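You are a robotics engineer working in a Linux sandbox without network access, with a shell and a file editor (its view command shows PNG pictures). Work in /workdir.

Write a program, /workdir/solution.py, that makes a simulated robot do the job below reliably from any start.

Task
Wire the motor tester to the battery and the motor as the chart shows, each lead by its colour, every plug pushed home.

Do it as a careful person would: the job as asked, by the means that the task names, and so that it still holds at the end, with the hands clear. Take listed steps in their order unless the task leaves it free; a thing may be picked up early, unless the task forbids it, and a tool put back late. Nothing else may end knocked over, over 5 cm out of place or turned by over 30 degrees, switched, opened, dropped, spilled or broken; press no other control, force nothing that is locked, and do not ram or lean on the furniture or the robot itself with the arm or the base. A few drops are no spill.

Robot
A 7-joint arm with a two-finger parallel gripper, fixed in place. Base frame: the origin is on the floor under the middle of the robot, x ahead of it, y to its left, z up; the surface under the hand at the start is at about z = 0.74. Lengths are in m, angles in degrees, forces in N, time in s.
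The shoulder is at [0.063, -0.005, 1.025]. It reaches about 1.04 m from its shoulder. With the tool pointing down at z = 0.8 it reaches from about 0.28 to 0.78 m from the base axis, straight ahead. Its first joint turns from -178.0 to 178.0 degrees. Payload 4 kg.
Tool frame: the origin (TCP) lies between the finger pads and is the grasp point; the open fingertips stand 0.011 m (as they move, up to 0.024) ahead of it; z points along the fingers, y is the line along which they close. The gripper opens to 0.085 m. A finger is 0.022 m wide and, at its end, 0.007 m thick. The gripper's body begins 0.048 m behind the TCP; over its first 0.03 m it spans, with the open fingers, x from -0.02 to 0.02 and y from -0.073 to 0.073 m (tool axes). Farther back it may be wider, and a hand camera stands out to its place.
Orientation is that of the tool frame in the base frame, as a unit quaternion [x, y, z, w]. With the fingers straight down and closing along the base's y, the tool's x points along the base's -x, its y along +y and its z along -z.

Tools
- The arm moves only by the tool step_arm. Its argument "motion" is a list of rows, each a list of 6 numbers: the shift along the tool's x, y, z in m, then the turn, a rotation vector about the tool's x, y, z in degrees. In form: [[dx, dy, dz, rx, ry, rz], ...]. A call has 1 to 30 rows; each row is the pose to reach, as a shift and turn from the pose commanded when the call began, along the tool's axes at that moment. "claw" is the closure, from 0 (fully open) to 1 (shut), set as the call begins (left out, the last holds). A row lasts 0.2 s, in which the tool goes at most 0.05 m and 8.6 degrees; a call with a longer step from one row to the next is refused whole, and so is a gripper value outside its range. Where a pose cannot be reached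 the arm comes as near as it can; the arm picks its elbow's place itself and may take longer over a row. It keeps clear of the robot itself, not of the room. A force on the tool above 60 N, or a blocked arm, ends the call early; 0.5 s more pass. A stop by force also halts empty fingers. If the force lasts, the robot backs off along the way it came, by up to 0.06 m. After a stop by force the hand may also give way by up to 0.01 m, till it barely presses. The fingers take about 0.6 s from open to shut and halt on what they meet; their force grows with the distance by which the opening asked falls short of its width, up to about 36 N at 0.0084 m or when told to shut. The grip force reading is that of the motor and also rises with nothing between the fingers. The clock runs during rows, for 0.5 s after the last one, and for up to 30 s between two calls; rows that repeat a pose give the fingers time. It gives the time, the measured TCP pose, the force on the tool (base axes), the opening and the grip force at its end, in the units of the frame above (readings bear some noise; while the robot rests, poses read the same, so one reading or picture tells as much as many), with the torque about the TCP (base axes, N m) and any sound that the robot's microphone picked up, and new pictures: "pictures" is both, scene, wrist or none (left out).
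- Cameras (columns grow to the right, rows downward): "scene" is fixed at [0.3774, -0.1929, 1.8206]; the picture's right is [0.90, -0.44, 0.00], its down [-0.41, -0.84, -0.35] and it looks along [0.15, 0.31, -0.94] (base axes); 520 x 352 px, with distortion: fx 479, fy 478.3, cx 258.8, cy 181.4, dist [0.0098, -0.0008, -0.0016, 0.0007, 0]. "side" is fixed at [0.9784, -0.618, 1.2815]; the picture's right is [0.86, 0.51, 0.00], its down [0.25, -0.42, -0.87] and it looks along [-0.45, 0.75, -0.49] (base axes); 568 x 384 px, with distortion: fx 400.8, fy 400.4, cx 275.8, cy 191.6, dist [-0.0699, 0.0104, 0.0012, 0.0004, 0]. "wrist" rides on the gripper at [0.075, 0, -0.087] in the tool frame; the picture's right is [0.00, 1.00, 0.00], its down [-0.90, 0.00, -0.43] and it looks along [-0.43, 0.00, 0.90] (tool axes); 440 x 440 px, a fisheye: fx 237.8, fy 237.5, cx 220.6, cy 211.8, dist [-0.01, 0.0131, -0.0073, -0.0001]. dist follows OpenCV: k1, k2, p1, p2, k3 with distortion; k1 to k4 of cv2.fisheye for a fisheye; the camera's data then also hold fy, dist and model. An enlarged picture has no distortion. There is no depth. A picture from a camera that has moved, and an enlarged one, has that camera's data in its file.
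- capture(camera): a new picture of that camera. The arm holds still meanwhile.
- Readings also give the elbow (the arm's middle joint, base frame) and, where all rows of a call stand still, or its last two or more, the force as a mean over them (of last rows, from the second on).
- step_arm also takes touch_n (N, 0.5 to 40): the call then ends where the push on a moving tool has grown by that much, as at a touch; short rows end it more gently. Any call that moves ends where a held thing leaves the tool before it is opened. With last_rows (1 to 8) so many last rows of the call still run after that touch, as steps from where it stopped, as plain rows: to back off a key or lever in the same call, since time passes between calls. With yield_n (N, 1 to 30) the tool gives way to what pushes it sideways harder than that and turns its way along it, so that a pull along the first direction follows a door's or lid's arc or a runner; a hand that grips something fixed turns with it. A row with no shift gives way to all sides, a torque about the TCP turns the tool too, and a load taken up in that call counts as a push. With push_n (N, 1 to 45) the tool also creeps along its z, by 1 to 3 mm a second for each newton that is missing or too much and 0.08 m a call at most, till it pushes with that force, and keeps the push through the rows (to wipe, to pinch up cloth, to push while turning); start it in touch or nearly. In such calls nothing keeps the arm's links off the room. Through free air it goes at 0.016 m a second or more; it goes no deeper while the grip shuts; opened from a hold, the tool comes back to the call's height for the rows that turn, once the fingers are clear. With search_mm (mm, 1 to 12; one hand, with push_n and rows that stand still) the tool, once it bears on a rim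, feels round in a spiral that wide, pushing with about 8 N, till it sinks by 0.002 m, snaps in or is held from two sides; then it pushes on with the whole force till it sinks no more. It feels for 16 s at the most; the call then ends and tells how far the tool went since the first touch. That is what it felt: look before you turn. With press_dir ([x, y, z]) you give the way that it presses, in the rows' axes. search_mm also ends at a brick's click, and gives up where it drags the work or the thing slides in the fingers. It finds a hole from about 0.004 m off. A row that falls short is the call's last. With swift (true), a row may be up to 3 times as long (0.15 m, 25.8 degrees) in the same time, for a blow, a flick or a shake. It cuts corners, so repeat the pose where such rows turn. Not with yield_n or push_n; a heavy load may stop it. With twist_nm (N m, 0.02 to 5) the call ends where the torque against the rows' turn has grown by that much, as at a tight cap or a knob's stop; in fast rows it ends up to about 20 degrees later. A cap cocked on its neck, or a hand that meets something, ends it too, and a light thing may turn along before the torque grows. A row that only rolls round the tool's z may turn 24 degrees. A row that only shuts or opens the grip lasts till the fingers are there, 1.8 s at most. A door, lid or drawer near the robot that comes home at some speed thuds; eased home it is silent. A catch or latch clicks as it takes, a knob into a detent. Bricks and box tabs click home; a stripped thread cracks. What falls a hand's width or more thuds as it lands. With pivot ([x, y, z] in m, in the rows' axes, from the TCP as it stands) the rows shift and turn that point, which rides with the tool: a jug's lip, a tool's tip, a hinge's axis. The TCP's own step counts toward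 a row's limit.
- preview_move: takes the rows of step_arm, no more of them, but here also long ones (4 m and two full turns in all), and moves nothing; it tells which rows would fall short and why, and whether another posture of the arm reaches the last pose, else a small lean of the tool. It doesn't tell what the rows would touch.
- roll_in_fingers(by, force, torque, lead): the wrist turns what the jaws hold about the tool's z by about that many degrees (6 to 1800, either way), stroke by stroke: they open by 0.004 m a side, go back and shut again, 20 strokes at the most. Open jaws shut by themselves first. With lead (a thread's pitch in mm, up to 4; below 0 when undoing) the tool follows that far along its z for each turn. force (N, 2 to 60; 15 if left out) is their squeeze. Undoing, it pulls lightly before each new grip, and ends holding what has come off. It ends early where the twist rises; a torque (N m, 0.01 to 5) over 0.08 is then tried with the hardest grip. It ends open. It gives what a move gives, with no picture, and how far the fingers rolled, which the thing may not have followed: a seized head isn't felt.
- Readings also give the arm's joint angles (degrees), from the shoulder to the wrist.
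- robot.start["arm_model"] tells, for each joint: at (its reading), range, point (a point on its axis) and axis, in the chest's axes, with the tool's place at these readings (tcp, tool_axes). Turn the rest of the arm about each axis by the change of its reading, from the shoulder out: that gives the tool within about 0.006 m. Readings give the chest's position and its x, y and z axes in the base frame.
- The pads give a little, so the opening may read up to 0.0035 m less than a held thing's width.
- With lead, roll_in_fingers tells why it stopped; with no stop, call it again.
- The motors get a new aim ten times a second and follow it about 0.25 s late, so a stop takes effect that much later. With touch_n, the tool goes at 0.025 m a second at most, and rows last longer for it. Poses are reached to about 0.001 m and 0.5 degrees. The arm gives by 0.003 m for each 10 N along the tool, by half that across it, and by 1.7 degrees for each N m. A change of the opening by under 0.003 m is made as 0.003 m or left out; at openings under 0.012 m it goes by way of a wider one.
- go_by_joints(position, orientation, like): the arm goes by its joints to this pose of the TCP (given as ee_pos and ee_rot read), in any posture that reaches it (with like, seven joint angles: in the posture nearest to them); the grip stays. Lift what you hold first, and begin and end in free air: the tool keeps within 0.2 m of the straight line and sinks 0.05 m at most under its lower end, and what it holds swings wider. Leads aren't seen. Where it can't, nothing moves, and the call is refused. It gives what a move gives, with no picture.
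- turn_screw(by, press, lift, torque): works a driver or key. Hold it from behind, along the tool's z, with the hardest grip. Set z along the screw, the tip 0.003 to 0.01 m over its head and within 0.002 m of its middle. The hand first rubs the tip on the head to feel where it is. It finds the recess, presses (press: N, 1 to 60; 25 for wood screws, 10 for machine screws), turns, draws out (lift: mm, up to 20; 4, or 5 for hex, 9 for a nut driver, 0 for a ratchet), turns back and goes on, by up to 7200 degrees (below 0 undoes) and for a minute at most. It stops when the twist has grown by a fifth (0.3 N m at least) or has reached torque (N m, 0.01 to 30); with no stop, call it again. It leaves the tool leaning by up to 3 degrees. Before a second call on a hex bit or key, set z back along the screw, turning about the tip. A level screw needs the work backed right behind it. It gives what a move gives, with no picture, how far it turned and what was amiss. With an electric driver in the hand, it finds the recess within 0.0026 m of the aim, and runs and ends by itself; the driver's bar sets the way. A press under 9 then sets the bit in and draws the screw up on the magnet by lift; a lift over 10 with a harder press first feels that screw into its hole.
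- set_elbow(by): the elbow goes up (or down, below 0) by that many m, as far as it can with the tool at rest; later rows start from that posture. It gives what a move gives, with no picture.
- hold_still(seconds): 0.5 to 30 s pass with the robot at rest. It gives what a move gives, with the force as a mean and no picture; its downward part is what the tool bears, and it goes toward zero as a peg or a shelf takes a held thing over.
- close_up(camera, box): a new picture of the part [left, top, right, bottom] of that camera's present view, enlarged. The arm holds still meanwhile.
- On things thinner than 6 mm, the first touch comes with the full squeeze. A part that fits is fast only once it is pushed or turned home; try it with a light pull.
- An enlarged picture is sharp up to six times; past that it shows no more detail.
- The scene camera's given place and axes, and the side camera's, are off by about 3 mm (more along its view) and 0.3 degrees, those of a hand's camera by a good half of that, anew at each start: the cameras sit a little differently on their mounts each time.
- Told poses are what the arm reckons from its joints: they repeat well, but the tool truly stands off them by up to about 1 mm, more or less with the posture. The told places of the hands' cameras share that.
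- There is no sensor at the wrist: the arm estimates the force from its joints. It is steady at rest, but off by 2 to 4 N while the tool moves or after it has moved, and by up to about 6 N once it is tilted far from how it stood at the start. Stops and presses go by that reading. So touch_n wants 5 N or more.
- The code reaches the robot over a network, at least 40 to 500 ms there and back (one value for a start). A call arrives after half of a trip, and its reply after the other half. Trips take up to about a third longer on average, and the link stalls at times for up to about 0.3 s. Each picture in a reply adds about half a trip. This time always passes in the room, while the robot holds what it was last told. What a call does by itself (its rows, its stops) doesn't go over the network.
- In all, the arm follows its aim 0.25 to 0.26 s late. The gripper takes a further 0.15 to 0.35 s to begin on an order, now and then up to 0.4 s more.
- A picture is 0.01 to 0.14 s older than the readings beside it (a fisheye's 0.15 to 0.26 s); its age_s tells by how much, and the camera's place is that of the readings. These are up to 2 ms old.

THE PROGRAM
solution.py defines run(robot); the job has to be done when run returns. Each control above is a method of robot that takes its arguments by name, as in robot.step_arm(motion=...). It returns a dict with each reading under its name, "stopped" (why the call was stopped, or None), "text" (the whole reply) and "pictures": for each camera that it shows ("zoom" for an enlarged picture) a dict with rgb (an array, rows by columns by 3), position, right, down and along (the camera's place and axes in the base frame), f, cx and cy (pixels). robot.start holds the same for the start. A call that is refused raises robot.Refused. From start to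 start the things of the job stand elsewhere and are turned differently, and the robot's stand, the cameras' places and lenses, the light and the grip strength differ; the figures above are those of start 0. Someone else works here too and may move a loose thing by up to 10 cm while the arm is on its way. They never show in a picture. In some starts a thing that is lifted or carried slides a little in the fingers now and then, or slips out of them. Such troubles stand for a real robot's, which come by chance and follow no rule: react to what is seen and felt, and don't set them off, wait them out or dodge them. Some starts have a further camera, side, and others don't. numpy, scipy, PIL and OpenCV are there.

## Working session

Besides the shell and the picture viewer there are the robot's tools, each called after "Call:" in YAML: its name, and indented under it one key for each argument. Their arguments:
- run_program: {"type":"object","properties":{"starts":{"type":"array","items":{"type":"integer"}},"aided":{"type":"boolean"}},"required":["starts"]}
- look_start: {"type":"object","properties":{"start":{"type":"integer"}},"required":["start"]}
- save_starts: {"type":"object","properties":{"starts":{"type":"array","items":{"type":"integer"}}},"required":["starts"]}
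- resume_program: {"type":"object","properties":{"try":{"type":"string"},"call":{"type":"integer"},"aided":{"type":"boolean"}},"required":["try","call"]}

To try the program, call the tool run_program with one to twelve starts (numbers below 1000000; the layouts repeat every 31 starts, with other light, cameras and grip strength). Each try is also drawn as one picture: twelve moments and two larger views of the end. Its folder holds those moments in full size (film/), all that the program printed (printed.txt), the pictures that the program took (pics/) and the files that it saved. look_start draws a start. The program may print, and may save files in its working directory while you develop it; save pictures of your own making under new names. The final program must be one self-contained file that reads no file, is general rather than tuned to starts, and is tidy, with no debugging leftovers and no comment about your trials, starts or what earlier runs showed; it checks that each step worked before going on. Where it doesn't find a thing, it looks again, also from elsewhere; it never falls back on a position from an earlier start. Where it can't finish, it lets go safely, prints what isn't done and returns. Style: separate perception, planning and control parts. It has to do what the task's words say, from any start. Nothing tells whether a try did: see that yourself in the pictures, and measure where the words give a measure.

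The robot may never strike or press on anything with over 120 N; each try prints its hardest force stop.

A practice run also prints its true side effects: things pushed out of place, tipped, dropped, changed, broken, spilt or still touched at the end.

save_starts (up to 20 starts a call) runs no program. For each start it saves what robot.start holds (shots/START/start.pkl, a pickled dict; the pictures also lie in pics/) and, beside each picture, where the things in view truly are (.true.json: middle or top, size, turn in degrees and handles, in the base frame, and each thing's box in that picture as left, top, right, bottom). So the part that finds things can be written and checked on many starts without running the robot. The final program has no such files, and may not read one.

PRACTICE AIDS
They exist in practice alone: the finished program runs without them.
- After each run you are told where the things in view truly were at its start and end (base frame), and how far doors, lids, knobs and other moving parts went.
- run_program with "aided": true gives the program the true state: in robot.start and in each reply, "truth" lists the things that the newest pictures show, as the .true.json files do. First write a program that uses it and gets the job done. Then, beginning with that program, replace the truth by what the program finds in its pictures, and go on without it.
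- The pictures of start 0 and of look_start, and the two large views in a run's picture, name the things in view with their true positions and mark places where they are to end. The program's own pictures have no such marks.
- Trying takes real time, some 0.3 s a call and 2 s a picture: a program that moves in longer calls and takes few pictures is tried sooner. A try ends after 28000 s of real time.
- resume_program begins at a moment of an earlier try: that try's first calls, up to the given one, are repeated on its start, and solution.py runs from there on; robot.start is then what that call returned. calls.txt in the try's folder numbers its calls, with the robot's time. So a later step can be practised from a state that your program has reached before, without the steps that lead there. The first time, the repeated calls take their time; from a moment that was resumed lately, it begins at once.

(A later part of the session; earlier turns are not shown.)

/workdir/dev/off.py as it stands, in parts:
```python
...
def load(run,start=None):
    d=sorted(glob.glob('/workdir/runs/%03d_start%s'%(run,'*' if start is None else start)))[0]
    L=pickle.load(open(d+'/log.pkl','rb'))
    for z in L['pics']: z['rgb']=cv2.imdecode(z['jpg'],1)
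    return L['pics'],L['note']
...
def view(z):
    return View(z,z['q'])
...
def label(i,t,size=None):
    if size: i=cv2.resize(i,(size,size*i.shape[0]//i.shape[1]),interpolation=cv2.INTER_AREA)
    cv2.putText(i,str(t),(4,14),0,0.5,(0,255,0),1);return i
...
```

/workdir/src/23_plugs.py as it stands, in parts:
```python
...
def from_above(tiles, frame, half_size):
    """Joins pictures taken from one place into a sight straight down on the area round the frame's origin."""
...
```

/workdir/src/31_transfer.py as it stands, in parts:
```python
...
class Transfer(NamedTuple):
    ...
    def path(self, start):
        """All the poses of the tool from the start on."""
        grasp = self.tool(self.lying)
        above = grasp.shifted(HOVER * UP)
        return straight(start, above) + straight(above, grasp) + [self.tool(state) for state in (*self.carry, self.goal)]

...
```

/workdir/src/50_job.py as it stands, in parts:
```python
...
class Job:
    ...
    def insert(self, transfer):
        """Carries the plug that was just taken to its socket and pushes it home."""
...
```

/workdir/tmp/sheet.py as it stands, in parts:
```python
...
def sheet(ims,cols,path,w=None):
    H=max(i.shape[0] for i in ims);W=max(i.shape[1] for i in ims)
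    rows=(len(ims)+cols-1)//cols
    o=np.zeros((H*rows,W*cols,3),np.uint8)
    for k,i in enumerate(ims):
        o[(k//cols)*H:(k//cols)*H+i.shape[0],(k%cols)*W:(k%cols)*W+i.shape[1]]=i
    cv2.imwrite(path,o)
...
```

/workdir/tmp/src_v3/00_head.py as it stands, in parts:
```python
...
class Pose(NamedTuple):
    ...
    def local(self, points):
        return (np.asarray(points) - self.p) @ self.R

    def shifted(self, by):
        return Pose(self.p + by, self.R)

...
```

```bash
cd /workdir && python -m dev.sum 29 '*' 40 | grep -v "dropped\|ODD drop\|thud" | cut -c1-170
```

```text
029_start76 attempts 24 drags 4 none 2 snaps 10
    blue 4 [144|242|p53] ODD put back 0.0
    blue 7 [197|324|p69] ODD put back 0.0
    blue 7 [216|350|p75] TROUBLE something is in the fingers' way
    blue 7 [235|375|p81] TROUBLE something is in the fingers' way
    blue 7 [282|479|p93] push 4 tip [-8.28, 0.34, -0.39] ang 0.9  |  w 11.7 [-17, 64, -57, 77, 54, 58, 0]
    orange 6 [368|626|p119] ODD put back 0.0
    orange 6 [393|658|p129] TROUBLE something is in the fingers' way
    orange 9 [446|744|p145] ODD put back 0.0
    red 2 [514|854|p163] ODD put back 0.0
    black 3 [561|927|p175] ODD put back 0.0
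    red 0 [633|1058|p193] ODD put back 0.0
029_start77 attempts 21 drags 3 none 2 snaps 10
    blue 7 [154|242|p57] ODD put back 0.0
    yellow 5 [207|319|p73] ODD put back 0.0
    yellow 8 [256|391|p89] TROUBLE something is in the fingers' way
    yellow 8 [280|435|p95] ODD put back 0.0
    orange 9 [382|609|p123] ODD put back 0.0
    red 2 [429|680|p135] ODD put back 0.0
    black 3 [476|752|p147] ODD put back 0.0
    black 1 [544|860|p165] ODD put back 0.0
029_start80 attempts 20 drags 4 none 2 snaps 10
    blue 4 [145|286|p53] ODD put back 0.0
    blue 7 [198|386|p69] ODD put back 0.0
    orange 9 [276|536|p91] ODD put back 0.0
    red 2 [422|825|p131] ODD put back 0.0
    black 3 [469|907|p143] ODD put back 0.0
    black 1 [518|1005|p155] push 4 tip [-0.19, 0.59, 2.21] ang 1.8 heard: snap |  w 11.5 [55, 58, -28, 92, 81, 71, 36]
    red 0 [539|1046|p161] STOP step_arm stopped in row 4: the held thing left the tool; the commanded pose is now the measured one [0.0, -0.4, -2.7]
    red 0 [539|1046|p161] ODD put back 0.0
    red 0 [539|1046|p161] TROUBLE the carry was cut short: stopped in row 4: the held thing left the tool; the commanded pose is now the measured one
    red 0 [564|1104|p167] push 4 tip [2.56, 0.67, 1.71] ang 1.3 heard: snap |  w 11.5 [80, 59, -2, 78, 55, 64, 48]
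029_start81 attempts 18 drags 5 none 2 snaps 10
    yellow 5 [184|383|p71] ODD put back 0.0
    blue 4 [270|579|p97] ODD put back 0.0
    orange 6 [390|862|p137] ODD put back 0.0
```

Call:
run_program:
  starts: [83,86,88,89,92,1078,1001,1005,1093,1015]

```text
start 83: the program ran to its end; ended at 1105 s after 642 calls; force stops 0; side effects: none; picture: runs/030_start83/film.png
truly, at the start (base frame, m): black lead middle [0.37, 0.457, 0.743]; black plug middle [0.235, 0.552, 0.746], turned 82.0 degrees; black plug middle [0.505, 0.362, 0.746], turned 158.0 degrees; red lead middle [0.292, 0.325, 0.743]; red plug middle [0.201, 0.475, 0.746], turned -151.0 degrees; red plug middle [0.387, 0.178, 0.746], turned 37.0 degrees; blue lead middle [0.463, 0.208, 0.743]; blue plug middle [0.358, 0.319, 0.746], turned -137.0 degrees; blue plug middle [0.573, 0.101, 0.746], turned 45.0 degrees; yellow lead middle [0.648, 0.136, 0.743]; yellow plug middle [0.528, 0.231, 0.746], turned -129.0 degrees; yellow plug middle [0.768, 0.041, 0.746], turned -128.0 degrees; orange lead middle [0.578, 0.087, 0.743]; orange plug middle [0.455, 0.178, 0.746], turned 53.0 degrees; orange plug middle [0.697, -0.008, 0.746], turned -132.0 degrees
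truly, at the end (base frame, m): black lead middle [0.399, 0.435, 0.803]; black plug middle [0.422, 0.532, 0.78], turned -151.0 degrees; black plug middle [0.466, 0.411, 0.774], turned 135.0 degrees; red lead middle [0.356, 0.494, 0.8]; red plug middle [0.341, 0.612, 0.78], turned -15.0 degrees; red plug middle [0.441, 0.435, 0.774], turned 148.0 degrees; blue lead middle [0.515, 0.262, 0.769]; blue plug middle [0.499, 0.378, 0.774], turned -45.0 degrees; blue plug middle [0.629, 0.247, 0.774], turned -170.0 degrees; yellow lead middle [0.538, 0.24, 0.765]; yellow plug middle [0.524, 0.353, 0.774], turned 163.0 degrees; yellow plug middle [0.654, 0.223, 0.774], turned -17.0 degrees; orange lead middle [0.562, 0.213, 0.771]; orange plug middle [0.549, 0.328, 0.774], turned 177.0 degrees; orange plug middle [0.679, 0.198, 0.774], turned -30.0 degrees; wiring chart middle [0.617, 0.537, 0.873], turned -41.0 degrees
The yellow lead to the tester: dropped.
The blue lead to the tester: dropped.
The orange lead to the motor: dropped.
The black lead to the battery: dropped.
The red lead to the battery: the plug does not go in.
seated 10 cpu 58

start 86: the program ran to its end; ended at 1220 s after 584 calls; force stops 0; side effects: none; picture: runs/030_start86/film.png
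truly, at the start (base frame, m): black lead middle [0.409, 0.479, 0.743]; black plug middle [0.276, 0.576, 0.746], turned 81.0 degrees; black plug middle [0.542, 0.381, 0.746], turned 157.0 degrees; red lead middle [0.337, 0.395, 0.743]; red plug middle [0.231, 0.534, 0.746], turned -145.0 degrees; red plug middle [0.446, 0.259, 0.746], turned 43.0 degrees; blue lead middle [0.702, 0.175, 0.743]; blue plug middle [0.592, 0.282, 0.746], turned -135.0 degrees; blue plug middle [0.815, 0.072, 0.746], turned 47.0 degrees; yellow lead middle [0.496, 0.128, 0.743]; yellow plug middle [0.375, 0.222, 0.746], turned -129.0 degrees; yellow plug middle [0.617, 0.035, 0.746], turned -126.0 degrees; orange lead middle [0.612, 0.125, 0.743]; orange plug middle [0.545, 0.263, 0.746], turned 25.0 degrees; orange plug middle [0.674, -0.015, 0.746], turned -159.0 degrees; wiring chart middle [0.764, 0.511, 0.873], turned -45.0 degrees
truly, at the end (base frame, m): black lead middle [0.512, 0.404, 0.796]; black plug middle [0.527, 0.496, 0.78], turned -60.0 degrees; black plug middle [0.572, 0.375, 0.774], turned 135.0 degrees; red lead middle [0.468, 0.464, 0.802]; red plug middle [0.447, 0.577, 0.78], turned 110.0 degrees; red plug middle [0.547, 0.4, 0.774], turned -45.0 degrees; blue lead middle [0.621, 0.229, 0.765]; blue plug middle [0.605, 0.342, 0.774], turned 148.0 degrees; blue plug middle [0.735, 0.212, 0.774], turned -41.0 degrees; yellow lead middle [0.643, 0.204, 0.769]; yellow plug middle [0.63, 0.317, 0.774], turned 176.0 degrees; yellow plug middle [0.76, 0.187, 0.774], turned 91.0 degrees; orange lead middle [0.672, 0.177, 0.767]; orange plug middle [0.655, 0.293, 0.774], turned -80.0 degrees; orange plug middle [0.785, 0.163, 0.774], turned 135.0 degrees; wiring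 chart middle [0.764, 0.511, 0.873], turned -45.0 degrees
The orange lead to the motor: dropped.
The yellow lead to the motor: dropped.
The red lead to the tester: dropped.
The black lead to the tester: dropped.
The black lead to the battery: dropped.
seated 10 cpu 46

start 88: the program ran to its end; ended at 1014 s after 617 calls; force stops 0; side effects: none; picture: runs/030_start88/film.png
truly, at the start (base frame, m): black lead middle [0.414, 0.536, 0.743]; black plug middle [0.3, 0.656, 0.746], turned 70.0 degrees; black plug middle [0.527, 0.416, 0.746], turned 146.0 degrees; red lead middle [0.338, 0.367, 0.743]; red plug middle [0.245, 0.515, 0.746], turned -150.0 degrees; red plug middle [0.435, 0.221, 0.746], turned 38.0 degrees; blue lead middle [0.755, 0.163, 0.743]; blue plug middle [0.626, 0.246, 0.746], turned -124.0 degrees; blue plug middle [0.886, 0.084, 0.746], turned 59.0 degrees; yellow lead middle [0.566, 0.191, 0.743]; yellow plug middle [0.459, 0.3, 0.746], turned -136.0 degrees; yellow plug middle [0.674, 0.083, 0.746], turned -135.0 degrees; orange lead middle [0.621, 0.076, 0.743]; orange plug middle [0.509, 0.18, 0.746], turned 46.0 degrees; orange plug middle [0.73, -0.032, 0.746], turned -138.0 degrees
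truly, at the end (base frame, m): black lead middle [0.5, 0.399, 0.803]; black plug middle [0.527, 0.496, 0.78], turned 167.0 degrees; black plug middle [0.572, 0.375, 0.774], turned -170.0 degrees; red lead middle [0.464, 0.459, 0.801]; red plug middle [0.447, 0.577, 0.78], turned -15.0 degrees; red plug middle [0.547, 0.4, 0.774], turned -47.0 degrees; blue lead middle [0.62, 0.229, 0.768]; blue plug middle [0.605, 0.342, 0.774], turned 135.0 degrees; blue plug middle [0.735, 0.212, 0.774], turned 135.0 degrees; yellow lead middle [0.645, 0.203, 0.772]; yellow plug middle [0.63, 0.317, 0.774], turned -45.0 degrees; yellow plug middle [0.76, 0.187, 0.774], turned -46.0 degrees; orange lead middle [0.671, 0.177, 0.774]; orange plug middle [0.655, 0.293, 0.774], turned 1.0 degrees; orange plug middle [0.785, 0.163, 0.774], turned 172.0 degrees; wiring chart middle [0.756, 0.551, 0.873], turned -57.0 degrees
The blue lead to the tester: dropped.
The yellow lead to the tester: dropped.
The red lead to the tester: dropped.
The black lead to the tester: dropped.
The black lead to the battery: dropped.
The red lead to the battery: dropped.
seated 10 cpu 46

start 89: the program ran to its end; ended at 905 s after 545 calls; force stops 0; side effects: none; picture: runs/030_start89/film.png
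truly, at the start (base frame, m): black lead middle [0.465, 0.475, 0.743]; black plug middle [0.383, 0.616, 0.746], turned 37.0 degrees; black plug middle [0.57, 0.344, 0.746], turned -163.0 degrees; red lead middle [0.378, 0.312, 0.743]; red plug middle [0.279, 0.456, 0.746], turned -148.0 degrees; red plug middle [0.481, 0.171, 0.746], turned 45.0 degrees; blue lead middle [0.744, 0.199, 0.743]; blue plug middle [0.638, 0.31, 0.746], turned -137.0 degrees; blue plug middle [0.853, 0.093, 0.746], turned 45.0 degrees; yellow lead middle [0.595, 0.163, 0.743]; yellow plug middle [0.469, 0.249, 0.746], turned -125.0 degrees; yellow plug middle [0.722, 0.077, 0.746], turned -124.0 degrees; orange lead middle [0.511, 0.151, 0.747]; orange plug middle [0.374, 0.221, 0.746], turned 67.0 degrees; orange plug middle [0.642, 0.072, 0.746], turned 109.0 degrees
truly, at the end (base frame, m): black lead middle [0.503, 0.395, 0.784]; black plug middle [0.527, 0.496, 0.78], turned -15.0 degrees; black plug middle [0.572, 0.375, 0.774], turned 101.0 degrees; red lead middle [0.465, 0.459, 0.8]; red plug middle [0.447, 0.577, 0.78], turned -17.0 degrees; red plug middle [0.547, 0.4, 0.774], turned -10.0 degrees; blue lead middle [0.62, 0.227, 0.768]; blue plug middle [0.605, 0.342, 0.774], turned 125.0 degrees; blue plug middle [0.735, 0.212, 0.774], turned 135.0 degrees; yellow lead middle [0.643, 0.204, 0.769]; yellow plug middle [0.63, 0.317, 0.774], turned 139.0 degrees; yellow plug middle [0.76, 0.187, 0.774], turned -43.0 degrees; orange lead middle [0.669, 0.178, 0.771]; orange plug middle [0.655, 0.293, 0.774], turned 140.0 degrees; orange plug middle [0.785, 0.163, 0.774], turned -17.0 degrees
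The blue lead to the tester: dropped.
The blue lead to the motor: dropped.
The yellow lead to the motor: dropped.
The orange lead to the motor: dropped.
seated 10 cpu 41

start 92: the program ran to its end; ended at 3711 s after 1781 calls; force stops 0; side effects: none; picture: runs/030_start92/film.png
truly, at the start (base frame, m): black lead middle [0.292, 0.365, 0.743]; black plug middle [0.216, 0.511, 0.746], turned 54.0 degrees; black plug middle [0.368, 0.218, 0.746], turned 131.0 degrees; red lead middle [0.38, 0.416, 0.743]; red plug middle [0.306, 0.573, 0.746], turned 52.0 degrees; red plug middle [0.466, 0.262, 0.746], turned 78.0 degrees; blue lead middle [0.667, 0.071, 0.743]; blue plug middle [0.556, 0.176, 0.746], turned -134.0 degrees; blue plug middle [0.782, -0.03, 0.746], turned 48.0 degrees; yellow lead middle [0.477, 0.073, 0.743]; yellow plug middle [0.34, 0.14, 0.746], turned -116.0 degrees; yellow plug middle [0.615, 0.006, 0.746], turned 178.0 degrees; orange lead middle [0.562, 0.058, 0.743]; orange plug middle [0.447, 0.158, 0.746], turned 48.0 degrees; orange plug middle [0.674, -0.047, 0.746], turned -180.0 degrees
truly, at the end (base frame, m): black lead middle [0.421, 0.349, 0.797]; black plug middle [0.457, 0.425, 0.781], turned -42.0 degrees; black plug middle [0.5, 0.304, 0.774], turned -42.0 degrees; red lead middle [0.448, 0.304, 0.774]; red plug middle [0.338, 0.388, 0.746], turned -97.0 degrees; red plug middle [0.477, 0.329, 0.774], turned 138.0 degrees; blue lead middle [0.569, 0.165, 0.766]; blue plug middle [0.535, 0.271, 0.774], turned -47.0 degrees; blue plug middle [0.665, 0.141, 0.774], turned 134.0 degrees; yellow lead middle [0.577, 0.181, 0.779]; yellow plug middle [0.558, 0.246, 0.774], turned 133.0 degrees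; yellow plug middle [0.688, 0.117, 0.774], turned 131.0 degrees; orange lead middle [0.598, 0.107, 0.769]; orange plug middle [0.584, 0.222, 0.774], turned 136.0 degrees; orange plug middle [0.714, 0.092, 0.774], turned -45.0 degrees; wiring chart middle [0.636, 0.522, 0.873], turned -52.0 degrees
 by as much as was asked; the commanded pose now lies on the row's line, as far along as the tool got.
The red lead to the battery: the carry was cut short: stopped in row 20: the force on the tool changed by as much as was asked; the commanded pose now lies on the row's line, as far along as the tool got.
The red lead to the battery: the carry was cut short: stopped in row 20: the force on the tool changed by as much as was asked; the commanded pose now lies on the row's line, as far along as the tool got.
The red lead to the battery: the carry was cut short: stopped in row 19: the force on the tool changed by as much as was asked; the commanded pose now lies on the row's line, as far along as the tool got.
The red lead to the battery: the carry was cut short: stopped in row 17: the force on the tool changed by as much as was asked; the commanded pose now lies on the row's line, as far along as the tool got.
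The red lead to the battery: the carry was cut short: stopped in row 18: the force on the tool changed by as much as was asked; the commanded pose now lies on the row's line, as far along as the tool got.
The red lead to the battery: something is in the fingers' way.
The red lead to the battery: the carry was cut short: stopped in row 18: the force on the tool changed by as much as was asked; the commanded pose now lies on the row's line, as far along as the tool got.
The red lead to the battery: something is in the fingers' way.
The red lead to the battery: the carry was cut short: stopped in row 17: the held thing left the tool; the commanded pose is now the measured one.
The red lead to the battery: the carry was cut short: stopped in row 18: the force on the tool changed by as much as was asked; the commanded pose now lies on the row's line, as far along as the tool got.
The red lead to the battery: the carry was cut short: stopped in row 13: the force on the tool changed by as much as was asked; the commanded pose now lies on the row's line, as far along as the tool got.
The red lead to the battery: the carry was cut short: stopped in row 13: the force on the tool changed by as much as was asked; the commanded pose now lies on the row's line, as far along as the tool got.
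The red lead to the battery: the fingers shut to 0.0 mm instead of 4.0 mm.
The red lead to the battery: the lead is not where it seemed to be.
The red lead to the battery: the lead is not where it seemed to be.
Not done: the red lead is not home in the battery.
seated 9 cpu 134

start 1078: the program ran to its end; ended at 1193 s after 578 calls; force stops 0; side effects: none; picture: runs/030_start1078/film.png
truly, at the start (base frame, m): black lead middle [0.409, 0.479, 0.743]; black plug middle [0.276, 0.576, 0.746], turned 81.0 degrees; black plug middle [0.542, 0.381, 0.746], turned 157.0 degrees; red lead middle [0.337, 0.395, 0.743]; red plug middle [0.231, 0.534, 0.746], turned -145.0 degrees; red plug middle [0.446, 0.259, 0.746], turned 43.0 degrees; blue lead middle [0.702, 0.175, 0.743]; blue plug middle [0.592, 0.282, 0.746], turned -135.0 degrees; blue plug middle [0.815, 0.072, 0.746], turned 47.0 degrees; yellow lead middle [0.496, 0.128, 0.743]; yellow plug middle [0.375, 0.222, 0.746], turned -129.0 degrees; yellow plug middle [0.617, 0.035, 0.746], turned -126.0 degrees; orange lead middle [0.612, 0.125, 0.743]; orange plug middle [0.545, 0.263, 0.746], turned 25.0 degrees; orange plug middle [0.674, -0.015, 0.746], turned -159.0 degrees
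truly, at the end (base frame, m): black lead middle [0.542, 0.413, 0.806]; black plug middle [0.527, 0.496, 0.78], turned 30.0 degrees; black plug middle [0.572, 0.375, 0.774], turned -46.0 degrees; red lead middle [0.464, 0.459, 0.803]; red plug middle [0.447, 0.577, 0.78], turned -15.0 degrees; red plug middle [0.547, 0.4, 0.774], turned -21.0 degrees; blue lead middle [0.621, 0.23, 0.764]; blue plug middle [0.605, 0.342, 0.774], turned 100.0 degrees; blue plug middle [0.735, 0.212, 0.774], turned -42.0 degrees; yellow lead middle [0.643, 0.205, 0.768]; yellow plug middle [0.63, 0.317, 0.774], turned 138.0 degrees; yellow plug middle [0.76, 0.187, 0.774], turned -1.0 degrees; orange lead middle [0.676, 0.183, 0.77]; orange plug middle [0.655, 0.293, 0.774], turned -45.0 degrees; orange plug middle [0.785, 0.163, 0.774], turned -45.0 degrees; wiring chart middle [0.764, 0.511, 0.873], turned -45.0 degrees
The blue lead to the tester: dropped.
The blue lead to the motor: dropped.
The orange lead to the tester: dropped.
The orange lead to the motor: dropped.
The yellow lead to the tester: dropped.
The yellow lead to the motor: dropped.
seated 10 cpu 42

start 1001: the program ran to its end; ended at 1420 s after 829 calls; force stops 0; side effects: none; picture: runs/030_start1001/film.png
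truly, at the start (base frame, m): black lead middle [0.372, 0.519, 0.743]; black plug middle [0.247, 0.626, 0.746], turned 77.0 degrees; black plug middle [0.498, 0.412, 0.746], turned 153.0 degrees; red lead middle [0.354, 0.435, 0.743]; red plug middle [0.204, 0.526, 0.746], turned -124.0 degrees; red plug middle [0.506, 0.348, 0.746], turned 65.0 degrees; blue lead middle [0.717, 0.218, 0.743]; blue plug middle [0.61, 0.328, 0.746], turned -142.0 degrees; blue plug middle [0.827, 0.112, 0.746], turned 54.0 degrees; yellow lead middle [0.606, 0.239, 0.743]; yellow plug middle [0.469, 0.307, 0.746], turned -102.0 degrees; yellow plug middle [0.737, 0.163, 0.746], turned 43.0 degrees; orange lead middle [0.582, 0.086, 0.743]; orange plug middle [0.446, 0.157, 0.746], turned 62.0 degrees; orange plug middle [0.715, 0.012, 0.746], turned -122.0 degrees
truly, at the end (base frame, m): black lead middle [0.498, 0.445, 0.816]; black plug middle [0.492, 0.532, 0.78], turned 29.0 degrees; black plug middle [0.537, 0.411, 0.774], turned -44.0 degrees; red lead middle [0.429, 0.494, 0.804]; red plug middle [0.411, 0.612, 0.78], turned -15.0 degrees; red plug middle [0.512, 0.436, 0.774], turned 39.0 degrees; blue lead middle [0.587, 0.265, 0.761]; blue plug middle [0.57, 0.377, 0.774], turned 72.0 degrees; blue plug middle [0.7, 0.248, 0.774], turned 156.0 degrees; yellow lead middle [0.612, 0.238, 0.766]; yellow plug middle [0.595, 0.353, 0.774], turned -60.0 degrees; yellow plug middle [0.725, 0.223, 0.774], turned -47.0 degrees; orange lead middle [0.643, 0.213, 0.771]; orange plug middle [0.619, 0.328, 0.774], turned -34.0 degrees; orange plug middle [0.749, 0.198, 0.774], turned -45.0 degrees; wiring chart middle [0.695, 0.604, 0.873], turned -45.0 degrees
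The blue lead to the motor: dropped.
The blue lead to the motor: something is in the fingers' way.
The blue lead to the motor: something is in the fingers' way.
The yellow lead to the tester: dropped.
The yellow lead to the tester: something is in the fingers' way.
The yellow lead to the tester: something is in the fingers' way.
The yellow lead to the motor: dropped.
The orange lead to the tester: dropped.
The orange lead to the motor: dropped.
The red lead to the tester: dropped.
The red lead to the battery: dropped.
seated 10 cpu 60

start 1005: the program ran to its end; ended at 1249 s after 735 calls; force stops 0; side effects: none; picture: runs/030_start1005/film.png
truly, at the start (base frame, m): black lead middle [0.386, 0.543, 0.743]; black plug middle [0.264, 0.654, 0.746], turned 75.0 degrees; black plug middle [0.508, 0.432, 0.746], turned 151.0 degrees; red lead middle [0.289, 0.546, 0.743]; red plug middle [0.202, 0.698, 0.746], turned -153.0 degrees; red plug middle [0.38, 0.397, 0.746], turned 36.0 degrees; blue lead middle [0.658, 0.223, 0.743]; blue plug middle [0.567, 0.346, 0.746], turned -144.0 degrees; blue plug middle [0.753, 0.103, 0.746], turned 38.0 degrees; yellow lead middle [0.557, 0.243, 0.743]; yellow plug middle [0.443, 0.345, 0.746], turned -133.0 degrees; yellow plug middle [0.672, 0.142, 0.746], turned -131.0 degrees; orange lead middle [0.538, 0.146, 0.743]; orange plug middle [0.426, 0.251, 0.746], turned 46.0 degrees; orange plug middle [0.646, 0.038, 0.746], turned -138.0 degrees
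truly, at the end (base frame, m): black lead middle [0.445, 0.48, 0.816]; black plug middle [0.457, 0.567, 0.78], turned -15.0 degrees; black plug middle [0.501, 0.446, 0.774], turned -178.0 degrees; red lead middle [0.398, 0.532, 0.797]; red plug middle [0.376, 0.648, 0.78], turned 15.0 degrees; red plug middle [0.476, 0.471, 0.774], turned -86.0 degrees; blue lead middle [0.55, 0.301, 0.763]; blue plug middle [0.535, 0.413, 0.774], turned 41.0 degrees; blue plug middle [0.665, 0.283, 0.774], turned -43.0 degrees; yellow lead middle [0.573, 0.276, 0.765]; yellow plug middle [0.559, 0.388, 0.774], turned -108.0 degrees; yellow plug middle [0.689, 0.258, 0.774], turned 131.0 degrees; orange lead middle [0.598, 0.25, 0.768]; orange plug middle [0.584, 0.363, 0.774], turned -65.0 degrees; orange plug middle [0.714, 0.233, 0.774], turned -45.0 degrees; wiring chart middle [0.709, 0.525, 0.873], turned -41.0 degrees
The blue lead to the tester: dropped.
The blue lead to the motor: dropped.
The orange lead to the tester: dropped.
The orange lead to the motor: dropped.
The red lead to the tester: dropped.
The black lead to the tester: dropped.
The red lead to the battery: dropped.
seated 10 cpu 64

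start 1093: the program ran to its end; ended at 1237 s after 630 calls; force stops 0; side effects: none; picture: runs/030_start1093/film.png
truly, at the start (base frame, m): black lead middle [0.479, 0.179, 0.743]; black plug middle [0.495, 0.343, 0.746], turned 157.0 degrees; black plug middle [0.464, 0.015, 0.746], turned 155.0 degrees; red lead middle [0.505, 0.101, 0.743]; red plug middle [0.503, 0.276, 0.746], turned 176.0 degrees; red plug middle [0.512, -0.074, 0.746], turned 7.0 degrees; blue lead middle [0.444, -0.327, 0.743]; blue plug middle [0.44, -0.174, 0.746], turned -179.0 degrees; blue plug middle [0.454, -0.48, 0.746], turned 3.0 degrees; yellow lead middle [0.517, -0.303, 0.744]; yellow plug middle [0.484, -0.154, 0.746], turned 18.0 degrees; yellow plug middle [0.558, -0.451, 0.746], turned 162.0 degrees; orange lead middle [0.389, -0.218, 0.743]; orange plug middle [0.426, -0.069, 0.746], turned -15.0 degrees; orange plug middle [0.348, -0.365, 0.746], turned 161.0 degrees; wiring chart middle [0.759, -0.19, 0.873], turned -99.0 degrees
truly, at the end (base frame, m): black lead middle [0.495, 0.027, 0.813]; black plug middle [0.574, 0.078, 0.78], turned 94.0 degrees; black plug middle [0.52, -0.039, 0.774], turned -90.0 degrees; red lead middle [0.504, 0.096, 0.803]; red plug middle [0.574, 0.192, 0.78], turned -58.0 degrees; red plug middle [0.52, -0.004, 0.774], turned 85.0 degrees; blue lead middle [0.451, -0.177, 0.764]; blue plug middle [0.52, -0.086, 0.774], turned -86.0 degrees; blue plug middle [0.52, -0.27, 0.774], turned -98.0 degrees; yellow lead middle [0.452, -0.211, 0.762]; yellow plug middle [0.52, -0.121, 0.774], turned -89.0 degrees; yellow plug middle [0.52, -0.305, 0.774], turned -90.0 degrees; orange lead middle [0.451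, -0.244, 0.765]; orange plug middle [0.52, -0.156, 0.774], turned -90.0 degrees; orange plug middle [0.52, -0.34, 0.774], turned -8.0 degrees
The yellow lead to the motor: dropped.
The blue lead to the tester: dropped.
The orange lead to the tester: dropped.
The black lead to the battery: dropped.
seated 10 cpu 54

start 1015: the program ran to its end; ended at 1281 s after 711 calls; force stops 0; side effects: none; picture: runs/030_start1015/film.png
truly, at the start (base frame, m): black lead middle [0.456, 0.084, 0.743]; black plug middle [0.454, 0.25, 0.746], turned 28.0 degrees; black plug middle [0.458, -0.08, 0.746], turned 104.0 degrees; red lead middle [0.316, -0.003, 0.743]; red plug middle [0.321, 0.172, 0.746], turned 176.0 degrees; red plug middle [0.317, -0.178, 0.746], turned 5.0 degrees; blue lead middle [0.494, -0.245, 0.743]; blue plug middle [0.496, -0.092, 0.746], turned 178.0 degrees; blue plug middle [0.498, -0.398, 0.746], turned 4.0 degrees; yellow lead middle [0.495, -0.339, 0.745]; yellow plug middle [0.514, -0.186, 0.746], turned 163.0 degrees; yellow plug middle [0.485, -0.491, 0.746], turned 164.0 degrees; orange lead middle [0.3, -0.309, 0.743]; orange plug middle [0.286, -0.156, 0.746], turned 4.0 degrees; orange plug middle [0.308, -0.461, 0.746], turned -180.0 degrees
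truly, at the end (base frame, m): black lead middle [0.507, -0.026, 0.792]; black plug middle [0.574, 0.028, 0.78], turned -16.0 degrees; black plug middle [0.52, -0.089, 0.774], turned -151.0 degrees; red lead middle [0.528, 0.036, 0.813]; red plug middle [0.574, 0.142, 0.78], turned 60.0 degrees; red plug middle [0.52, -0.054, 0.774], turned 88.0 degrees; blue lead middle [0.45, -0.225, 0.765]; blue plug middle [0.52, -0.136, 0.774], turned -46.0 degrees; blue plug middle [0.52, -0.32, 0.774], turned -87.0 degrees; yellow lead middle [0.451, -0.261, 0.763]; yellow plug middle [0.52, -0.171, 0.774], turned 64.0 degrees; yellow plug middle [0.52, -0.355, 0.774], turned -90.0 degrees; orange lead middle [0.449, -0.297, 0.768]; orange plug middle [0.52, -0.206, 0.774], turned 113.0 degrees; orange plug middle [0.52, -0.39, 0.774], turned -73.0 degrees; wiring chart middle [0.788, -0.001, 0.873], turned -97.0 degrees
The yellow lead to the motor: dropped.
The yellow lead to the motor: the carry was cut short: stopped in row 4: the held thing left the tool; the commanded pose is now the measured one.
The blue lead to the tester: dropped.
The blue lead to the motor: dropped.
The black lead to the tester: dropped.
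The black lead to the battery: dropped.
The red lead to the battery: dropped.
seated 10 cpu 71
```

```bash
cd /workdir; grep -v "down err\|] out \|survey\|thud" runs/030_start92/ev.txt | sed -n '5,200p' | cut -c1-150 | awk '/attempt (red|black)/{f=1} f' | head -70
```

```text
[508|1037|p171] == attempt red 2
[528|1072|p181] inspect plug ([123, -140, 9] h-42 p-14 m0.93) was [123, -139, 6]
[532|1080|p181] take tilt 10 open 20 sink 4.7 cost 1 turn 132 end 0 roll 0 w 11.6 to [-82, 0, 34] [4, 44, -6, 100, 1, 36, -97]
[537|1103|p181] push 4 tip [0.1, 0.2, -0.16] ang 1.9 heard: snap |  w 11.6 [16, 47, -34, 98, 39, 39, -24]
[539|1106|p181] == attempt black 3
[553|1127|p187] inspect plug ([-84, -165, 6] h-18 p0 m0.79) was [-85, -164, 6]
[557|1135|p187] take tilt 10 open 20 sink 4.7 cost 1 turn 108 end 0 roll 0 w 11.6 to [-47, 0, 34] [47, 38, 4, 117, 15, 29, -120]
[560|1145|p187] ODD drop 13 25 [-59, -97, 85] 0.0
[560|1145|p187] ODD put back 0.0
[560|1145|p187] TROUBLE dropped
[562|1148|p187] == attempt black 3
[576|1169|p193] inspect plug ([-51, -110, 8] h13 p3 m0.81) was [-49, -109, 6]
[580|1177|p193] take tilt 10 open 20 sink 4.7 cost 27 turn 77 end 0 roll 0 w 11.6 to [-47, 0, 34] [44, 40, 2, 113, 27, 27, -98]
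[584|1192|p193] push 4 tip [-0.63, 0.25, 0.36] ang 2.0 heard: snap |  w 11.6 [14, 46, -31, 97, 35, 38, -17]
[586|1196|p193] == attempt black 1
[600|1220|p199] inspect plug ([-303, -88, 6] h168 p0 m0.81) was [-302, -89, 6]
[604|1228|p199] take tilt 45 open 20 sink 4.7 cost 1 turn 42 end 120 roll 0 w 11.6 to [-164, 44, 30] [18, 55, -26, 113, -60, 28, 148]
[609|1247|p199] push 4 tip [0.59, 0.05, 1.18] ang 1.5 heard: snap |  w 11.6 [92, 58, 34, 93, 32, 36, 66]
[611|1250|p199] == attempt red 0
[625|1279|p205] inspect plug ([-145, -77, 6] h-179 p0 m0.83) was [-144, -77, 6]
[629|1288|p205] take tilt 45 open 20 sink 4.7 cost 46 turn 29 end 120 roll 0 w 11.9 to [-278, 44, 30] [9, 59, -16, 91, -31, 58, 139]
[630|1298|p205] STOP step_arm stopped in row 15: the force on the tool changed by as much as was asked; the commanded pose now lies on the row's line,
[632|1301|p205] ODD drop 15 23 [-227, 2, 85] 0.0
[632|1301|p205] ODD put back 0.0
[632|1301|p205] TROUBLE dropped
[634|1304|p205] == attempt red 0
[641|1315|p209] take None
[641|1315|p209] drag red [-175, -10, 6]
[648|1332|p211] inspect cable ([-140, -34, 5] h127 p0 m0.88) was [-138, -33, 2]
[651|1339|p211] TROUBLE something is in the fingers' way
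[653|1343|p211] == attempt red 0
[660|1354|p215] take None
[660|1354|p215] drag red [-174, -11, 6]
[667|1370|p217] inspect cable ([-138, -36, 12] h132 p0 m0.84) was [-135, -33, 2]
[671|1378|p217] take tilt 0 open 14 sink 4.7 cost 23 turn 66 end -72 roll 0 w 4.0 to [-196, -74, 6] [48, 45, 5, 95, -6, 40, -132]
[672|1384|p217] STOP step_arm stopped in row 13: the force on the tool changed by as much as was asked; the commanded pose now lies on the row's line,
[672|1384|p217] ODD put back 4.0
[676|1394|p217] == attempt red 0
[683|1404|p221] take None
[683|1404|p221] drag red [-185, -20, 6]
[690|1419|p223] inspect cable ([-142, -61, 19] h142 p0 m0.75) was [-139, -58, 2]
[694|1427|p223] take tilt 0 open 14 sink 4.7 cost 48 turn 63 end 115 roll 0 w 1.3 to [-211, -95, 6] [36, 44, -14, 99, 15, 39, 39]
[695|1432|p223] STOP step_arm stopped in row 13: the force on the tool changed by as much as was asked; the commanded pose now lies on the row's line,
[695|1432|p223] ODD put back 1.3
[699|1440|p223] == attempt red 0
[713|1468|p229] inspect plug ([-206, -52, 8] h-178 p-10 m0.89) was [-206, -52, 6]
[717|1476|p229] take tilt 45 open 20 sink 4.7 cost 1 turn 28 end 120 roll 0 w 11.6 to [-278, 44, 30] [23, 53, -12, 93, -32, 49, 130]
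[718|1484|p229] STOP step_arm stopped in row 15: the force on the tool changed by as much as was asked; the commanded pose now lies on the row's line,
[718|1484|p229] ODD put back 11.6
[720|1492|p229] TROUBLE the carry was cut short: stopped in row 15: the force on the tool changed by as much as was asked; the commanded pose now lies
[722|1496|p229] == attempt red 0
[736|1530|p235] inspect plug ([-212, -50, 9] h-176 p-15 m0.89) was [-211, -50, 6]
[740|1539|p235] take tilt 45 open 20 sink 4.7 cost 1 turn 26 end 120 roll 0 w 11.6 to [-278, 44, 30] [28, 51, -11, 94, -29, 48, 126]
[741|1546|p235] STOP step_arm stopped in row 14: the force on the tool changed by as much as was asked; the commanded pose now lies on the row's line,
[741|1546|p235] ODD put back 11.6
[743|1555|p235] TROUBLE the carry was cut short: stopped in row 14: the force on the tool changed by as much as was asked; the commanded pose now lies
[745|1558|p235] == attempt red 0
[759|1592|p241] inspect plug ([-219, -50, 9] h-171 p-14 m0.89) was [-218, -50, 6]
[763|1600|p241] take tilt 45 open 20 sink 4.7 cost 1 turn 21 end 120 roll 0 w 11.6 to [-278, 44, 30] [29, 53, -10, 90, -28, 52, 129]
[764|1608|p241] STOP step_arm stopped in row 13: the force on the tool changed by as much as was asked; the commanded pose now lies on the row's line,
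[764|1608|p241] ODD put back 11.6
[766|1616|p241] TROUBLE the carry was cut short: stopped in row 13: the force on the tool changed by as much as was asked; the commanded pose now lies
[768|1619|p241] == attempt red 0
[775|1631|p245] take None
[775|1631|p245] drag red [-219, -50, 6]
[782|1646|p247] inspect cable ([-179, -50, 18] h162 p0 m0.90) was [-179, -46, 2]
[786|1654|p247] TROUBLE the fingers shut to 0.0 mm instead of 4.0 mm
[788|1658|p247] == attempt red 0
[795|1666|p251] take None
[795|1666|p251] drag red [-219, -51, 6]
```

View /workdir/runs/030_start92/film.png

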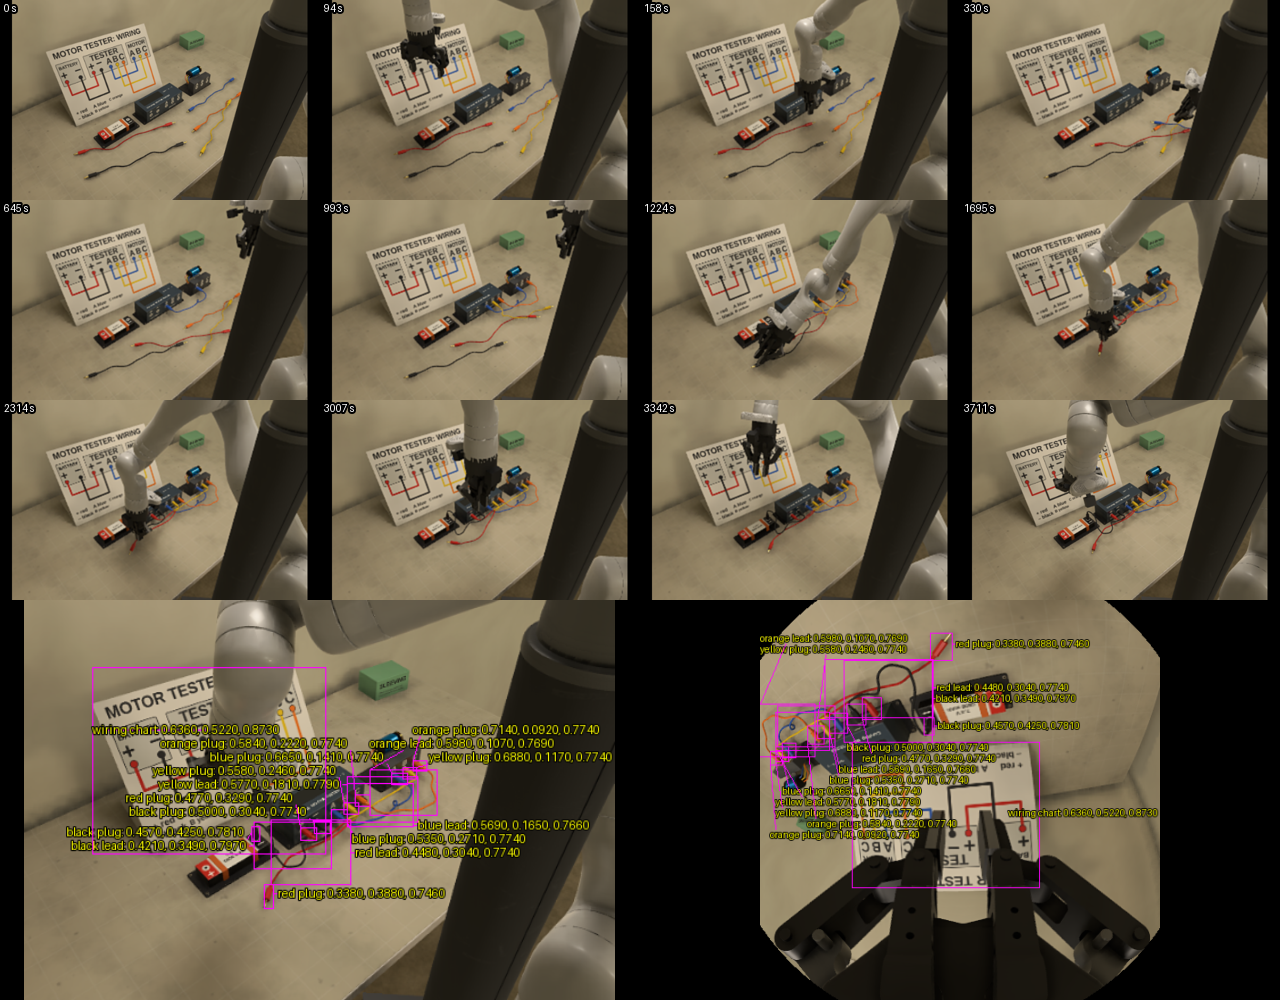

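```bash
cd /workdir && grep -v "down err\|] out \|thud\|put back\|TROUBLE dropped" runs/030_start92/ev.txt | sed -n '4,200p' | cut -c1-175 | awk '/attempt red/{exit} 1' | sed 's/ \[[-0-9, ]*\]$//' ; cat > tmp/ov.py <<'E'
"""ov.py RUN START [first last]: the overlooks"""
import sys; sys.path.insert(0,'/workdir')
from dev.off import *
run,s=int(sys.argv[1]),int(sys.argv[2]);lo,hi=(int(sys.argv[3]),int(sys.argv[4])) if len(sys.argv)>3 else (0,9999)
pics,note=load(run,s);fr=Pose(*note['frame']);ims=[]
for end,n in note['surveys']:
    if not lo<=end<=hi: continue
    can=None
    for k in range(n):
        t=[view(z) for z in pics[end-4*(k+1):end-4*k]]
        si=from_above(t,fr.shifted(fr.R@[-0.02,-0.11,0]),(0.45,0.22));im=img(si);m=(si.view.rgb!=1).any(axis=2)
        x=np.arange(im.shape[1])*0.0007-0.47;d=np.abs(x-fr.local(t[0].pose.p)[0])[None]+9*~m
        if can is None: can,best=im,d
        else: can[d<best]=im[d<best];best=np.minimum(best,d)
    ims.append(label(can,f'p{end}',470))
sheet(ims,4,'tmp/a.png')
E
python tmp/ov.py 30 92 0 205
```

```text
[64|126|p23] survey 2 red:[-45,-64],[-371,41] ora:[22,-151],[320,-136] yel:[-42,-239],[242,-141] blu:[86,-62],[385,-48] bla:[-391,-67],[-83,-164]
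[64|126|p23] == attempt blue 4
[76|140|p31] survey 2 red:[-45,-64],[-371,41] ora:[21,-151],[320,-136] yel:[-42,-239],[242,-141] blu:[86,-62],[385,-48] bla:[-391,-67],[-83,-164]
[76|140|p31] drag red
[83|156|p33] inspect plug ([-46, -64, 6] h-18 p0 m0.90) was
[87|163|p33] take tilt 0 open 20 sink 4.7 cost 0 turn 0 end -108 roll 0 w 11.6 to [109, -238, 10]
[90|180|p33] == attempt blue 4
[103|199|p41] survey 2 red:[-199,-65],[97,-236] ora:[22,-151],[320,-136] yel:[-41,-239],[241,-141] blu:[86,-62],[385,-47] bla:[-391,-67],[-84,-164]
[110|219|p43] inspect plug ([86, -62, 6] h-177 p0 m0.94) was
[114|226|p43] take tilt 10 open 20 sink 4.7 cost 0 turn -93 end 0 roll 0 w 11.6 to [0, 0, 34]
[118|240|p43] ODD drop 22 23 [0, -25, 51] 0.0
[120|243|p43] == attempt blue 4
[133|259|p51] survey 2 red:[-199,-65],[97,-236] ora:[22,-151],[320,-136] yel:[-41,-239],[242,-141] blu:[226,-82],[-19,-28] bla:[-391,-67],[-83,-164]
[133|259|p51] take None
[133|259|p51] drag blue
[140|273|p53] inspect cable ([148, -110, 2] h-154 p0 m0.77) was
[144|281|p53] take tilt 0 open 14 sink 1.7 cost 2 turn 0 end -64 roll 0 w 3.6 to [217, -245, 6]
[147|295|p53] == attempt blue 4
[160|312|p61] survey 2 red:[-200,-65],[96,-236] ora:[320,-136],[22,-151] yel:[-41,-239],[243,-143] blu:[259,-190],[46,-135] bla:[-392,-67],[-83,-164]
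[167|330|p63] inspect plug ([47, -135, 8] h124 p-6 m0.92) was
[170|336|p63] TROUBLE something is in the fingers' way
[172|340|p63] == attempt blue 4
[185|356|p71] survey 2 red:[-199,-65],[96,-235] ora:[21,-152],[320,-136] yel:[243,-143],[-41,-239] blu:[259,-191],[46,-134] bla:[-391,-67],[-83,-164]
[192|374|p73] inspect plug ([47, -134, 7] h123 p-5 m0.93) was
[195|382|p73] TROUBLE something is in the fingers' way
[197|386|p73] == attempt blue 4
[210|402|p81] survey 2 red:[-199,-65],[96,-236] ora:[20,-153],[320,-136] yel:[-41,-239],[243,-143] blu:[259,-190],[47,-133] bla:[-391,-67],[-83,-164]
[210|402|p81] take None
[210|402|p81] drag blue
[217|418|p83] inspect cable ([149, -257, 2] h163 p0 m0.84) was
[221|425|p83] take tilt 0 open 14 sink 1.7 cost 6 turn 0 end -107 roll 0 w 3.6 to [459, -247, 6]
[225|446|p83] == attempt blue 4
[244|474|p95] survey 3 red:[97,-237],[-200,-65] ora:[22,-153],[320,-136] yel:[-41,-239],[243,-143] blu:[288,-218],[413,-238] bla:[-391,-67],[-84,-164]
[251|490|p97] inspect plug ([287, -218, 6] h-176 p0 m0.93) was
[255|498|p97] take tilt 10 open 20 sink 4.7 cost 0 turn -94 end 0 roll 0 w 12.5 to [0, 0, 34]
[260|526|p97] push 4 tip [0.66, 0.46, 0.45] ang 1.8 heard: snap |  w 12.5
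[262|529|p97] == attempt blue 7
[269|536|p101] survey 1 blu:[158,-194]
[276|554|p103] inspect plug ([157, -194, 7] h-43 p2 m0.93) was
[280|562|p103] take tilt 25 open 20 sink 4.7 cost 7 turn 133 end -0 roll 0 w 12.5 to [184, 0, 34]
[285|582|p103] push 4 tip [0.36, 0.71, 2.08] ang 1.8 heard: snap |  w 12.5
[287|585|p103] == attempt orange 6
[300|601|p111] survey 2 red:[97,-237],[-199,-65] ora:[320,-136],[22,-153] yel:[-41,-239],[242,-141] bla:[-391,-67],[-82,-164]
[307|620|p113] inspect plug ([21, -154, 6] h177 p0 m0.93) was
[311|628|p113] take tilt 10 open 20 sink 4.7 cost 0 turn -87 end 0 roll 0 w 11.6 to [70, 0, 34]
[314|636|p113] ODD drop 8 22 [24, -119, 85] 0.0
[316|640|p113] == attempt orange 6
[329|656|p121] survey 2 red:[-199,-65],[97,-237] ora:[9,-122],[308,-136] yel:[-41,-239],[242,-145] bla:[-391,-67],[-83,-164]
[336|675|p123] inspect plug ([9, -123, 6] h172 p0 m0.93) was
[340|683|p123] take tilt 10 open 20 sink 4.7 cost 0 turn -82 end 0 roll 0 w 11.6 to [70, 0, 34]
[345|701|p123] push 4 tip [-0.0, 0.26, 0.58] ang 1.4 heard: snap |  w 11.6
[347|704|p123] == attempt orange 9
[354|710|p127] survey 1 ora:[296,-134]
[361|725|p129] inspect plug ([295, -135, 6] h0 p0 m0.87) was
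[365|733|p129] take tilt 10 open 20 sink 4.7 cost 5 turn 90 end -0 roll 0 w 11.6 to [254, 0, 34]
[368|744|p129] ODD drop 20 23 [254, -25, 85] 0.0
[370|747|p129] == attempt orange 9
[377|753|p133] survey 1 ora:[267,-33]
[384|767|p135] inspect plug ([267, -34, 6] h54 p0 m0.91) was
[388|776|p135] take tilt 10 open 20 sink 4.7 cost 3 turn 36 end -0 roll 0 w 11.6 to [254, 0, 34]
[392|790|p135] push 4 tip [-0.09, 0.55, 0.42] ang 1.3 heard: snap |  w 11.6
[394|793|p135] == attempt yellow 5
[407|809|p143] survey 2 red:[-199,-65],[97,-238] yel:[-41,-239],[242,-145] bla:[-391,-67],[-83,-164]
[414|829|p145] inspect plug ([-41, -240, 6] h-161 p0 m0.90) was
[418|837|p145] take tilt 10 open 20 sink 4.7 cost 3 turn -109 end 0 roll 0 w 11.6 to [35, 0, 34]
[422|855|p145] ODD drop 25 26 [35, -25, 51] 0.0
[424|858|p145] == attempt yellow 5
[437|874|p153] survey 2 red:[-199,-65],[102,-171] yel:[228,-151],[12,-30] bla:[-391,-67],[-83,-164]
[437|874|p153] take None
[437|874|p153] drag yellow
[444|889|p155] inspect cable ([25, -79, 36] h88 p0 m0.97) was
[449|902|p155] take tilt 0 open 14 sink 4.7 cost 7 turn 0 end 178 roll 0 w 2.6 to [38, -248, 6]
[452|917|p155] == attempt yellow 5
[465|936|p163] survey 2 red:[-200,-65],[116,-206] yel:[222,-148],[28,-182] bla:[-391,-67],[-83,-164]
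[472|950|p165] inspect plug ([28, -182, 6] h106 p0 m0.91) was
[476|958|p165] take tilt 10 open 16 sink 4.7 cost 16 turn -16 end 0 roll 0 w 12.5 to [35, 0, 34]
[480|977|p165] push 4 tip [-5.95, 0.15, 0.35] ang 1.5  |  w 12.5
[481|980|p165] push 0 tip [3.5, 0.43, 3.66] ang 3.7 heard: snap | None w 12.5
[483|983|p165] == attempt yellow 8
[490|990|p169] survey 1 yel:[208,-159]
[497|1008|p171] inspect plug ([208, -159, 7] h-18 p-2 m0.91) was
[501|1016|p171] take tilt 10 open 20 sink 4.7 cost 1 turn 108 end -0 roll 0 w 11.6 to [219, 0, 34]
[506|1034|p171] push 4 tip [-0.23, 0.35, -0.53] ang 2.0 heard: snap |  w 11.6
```

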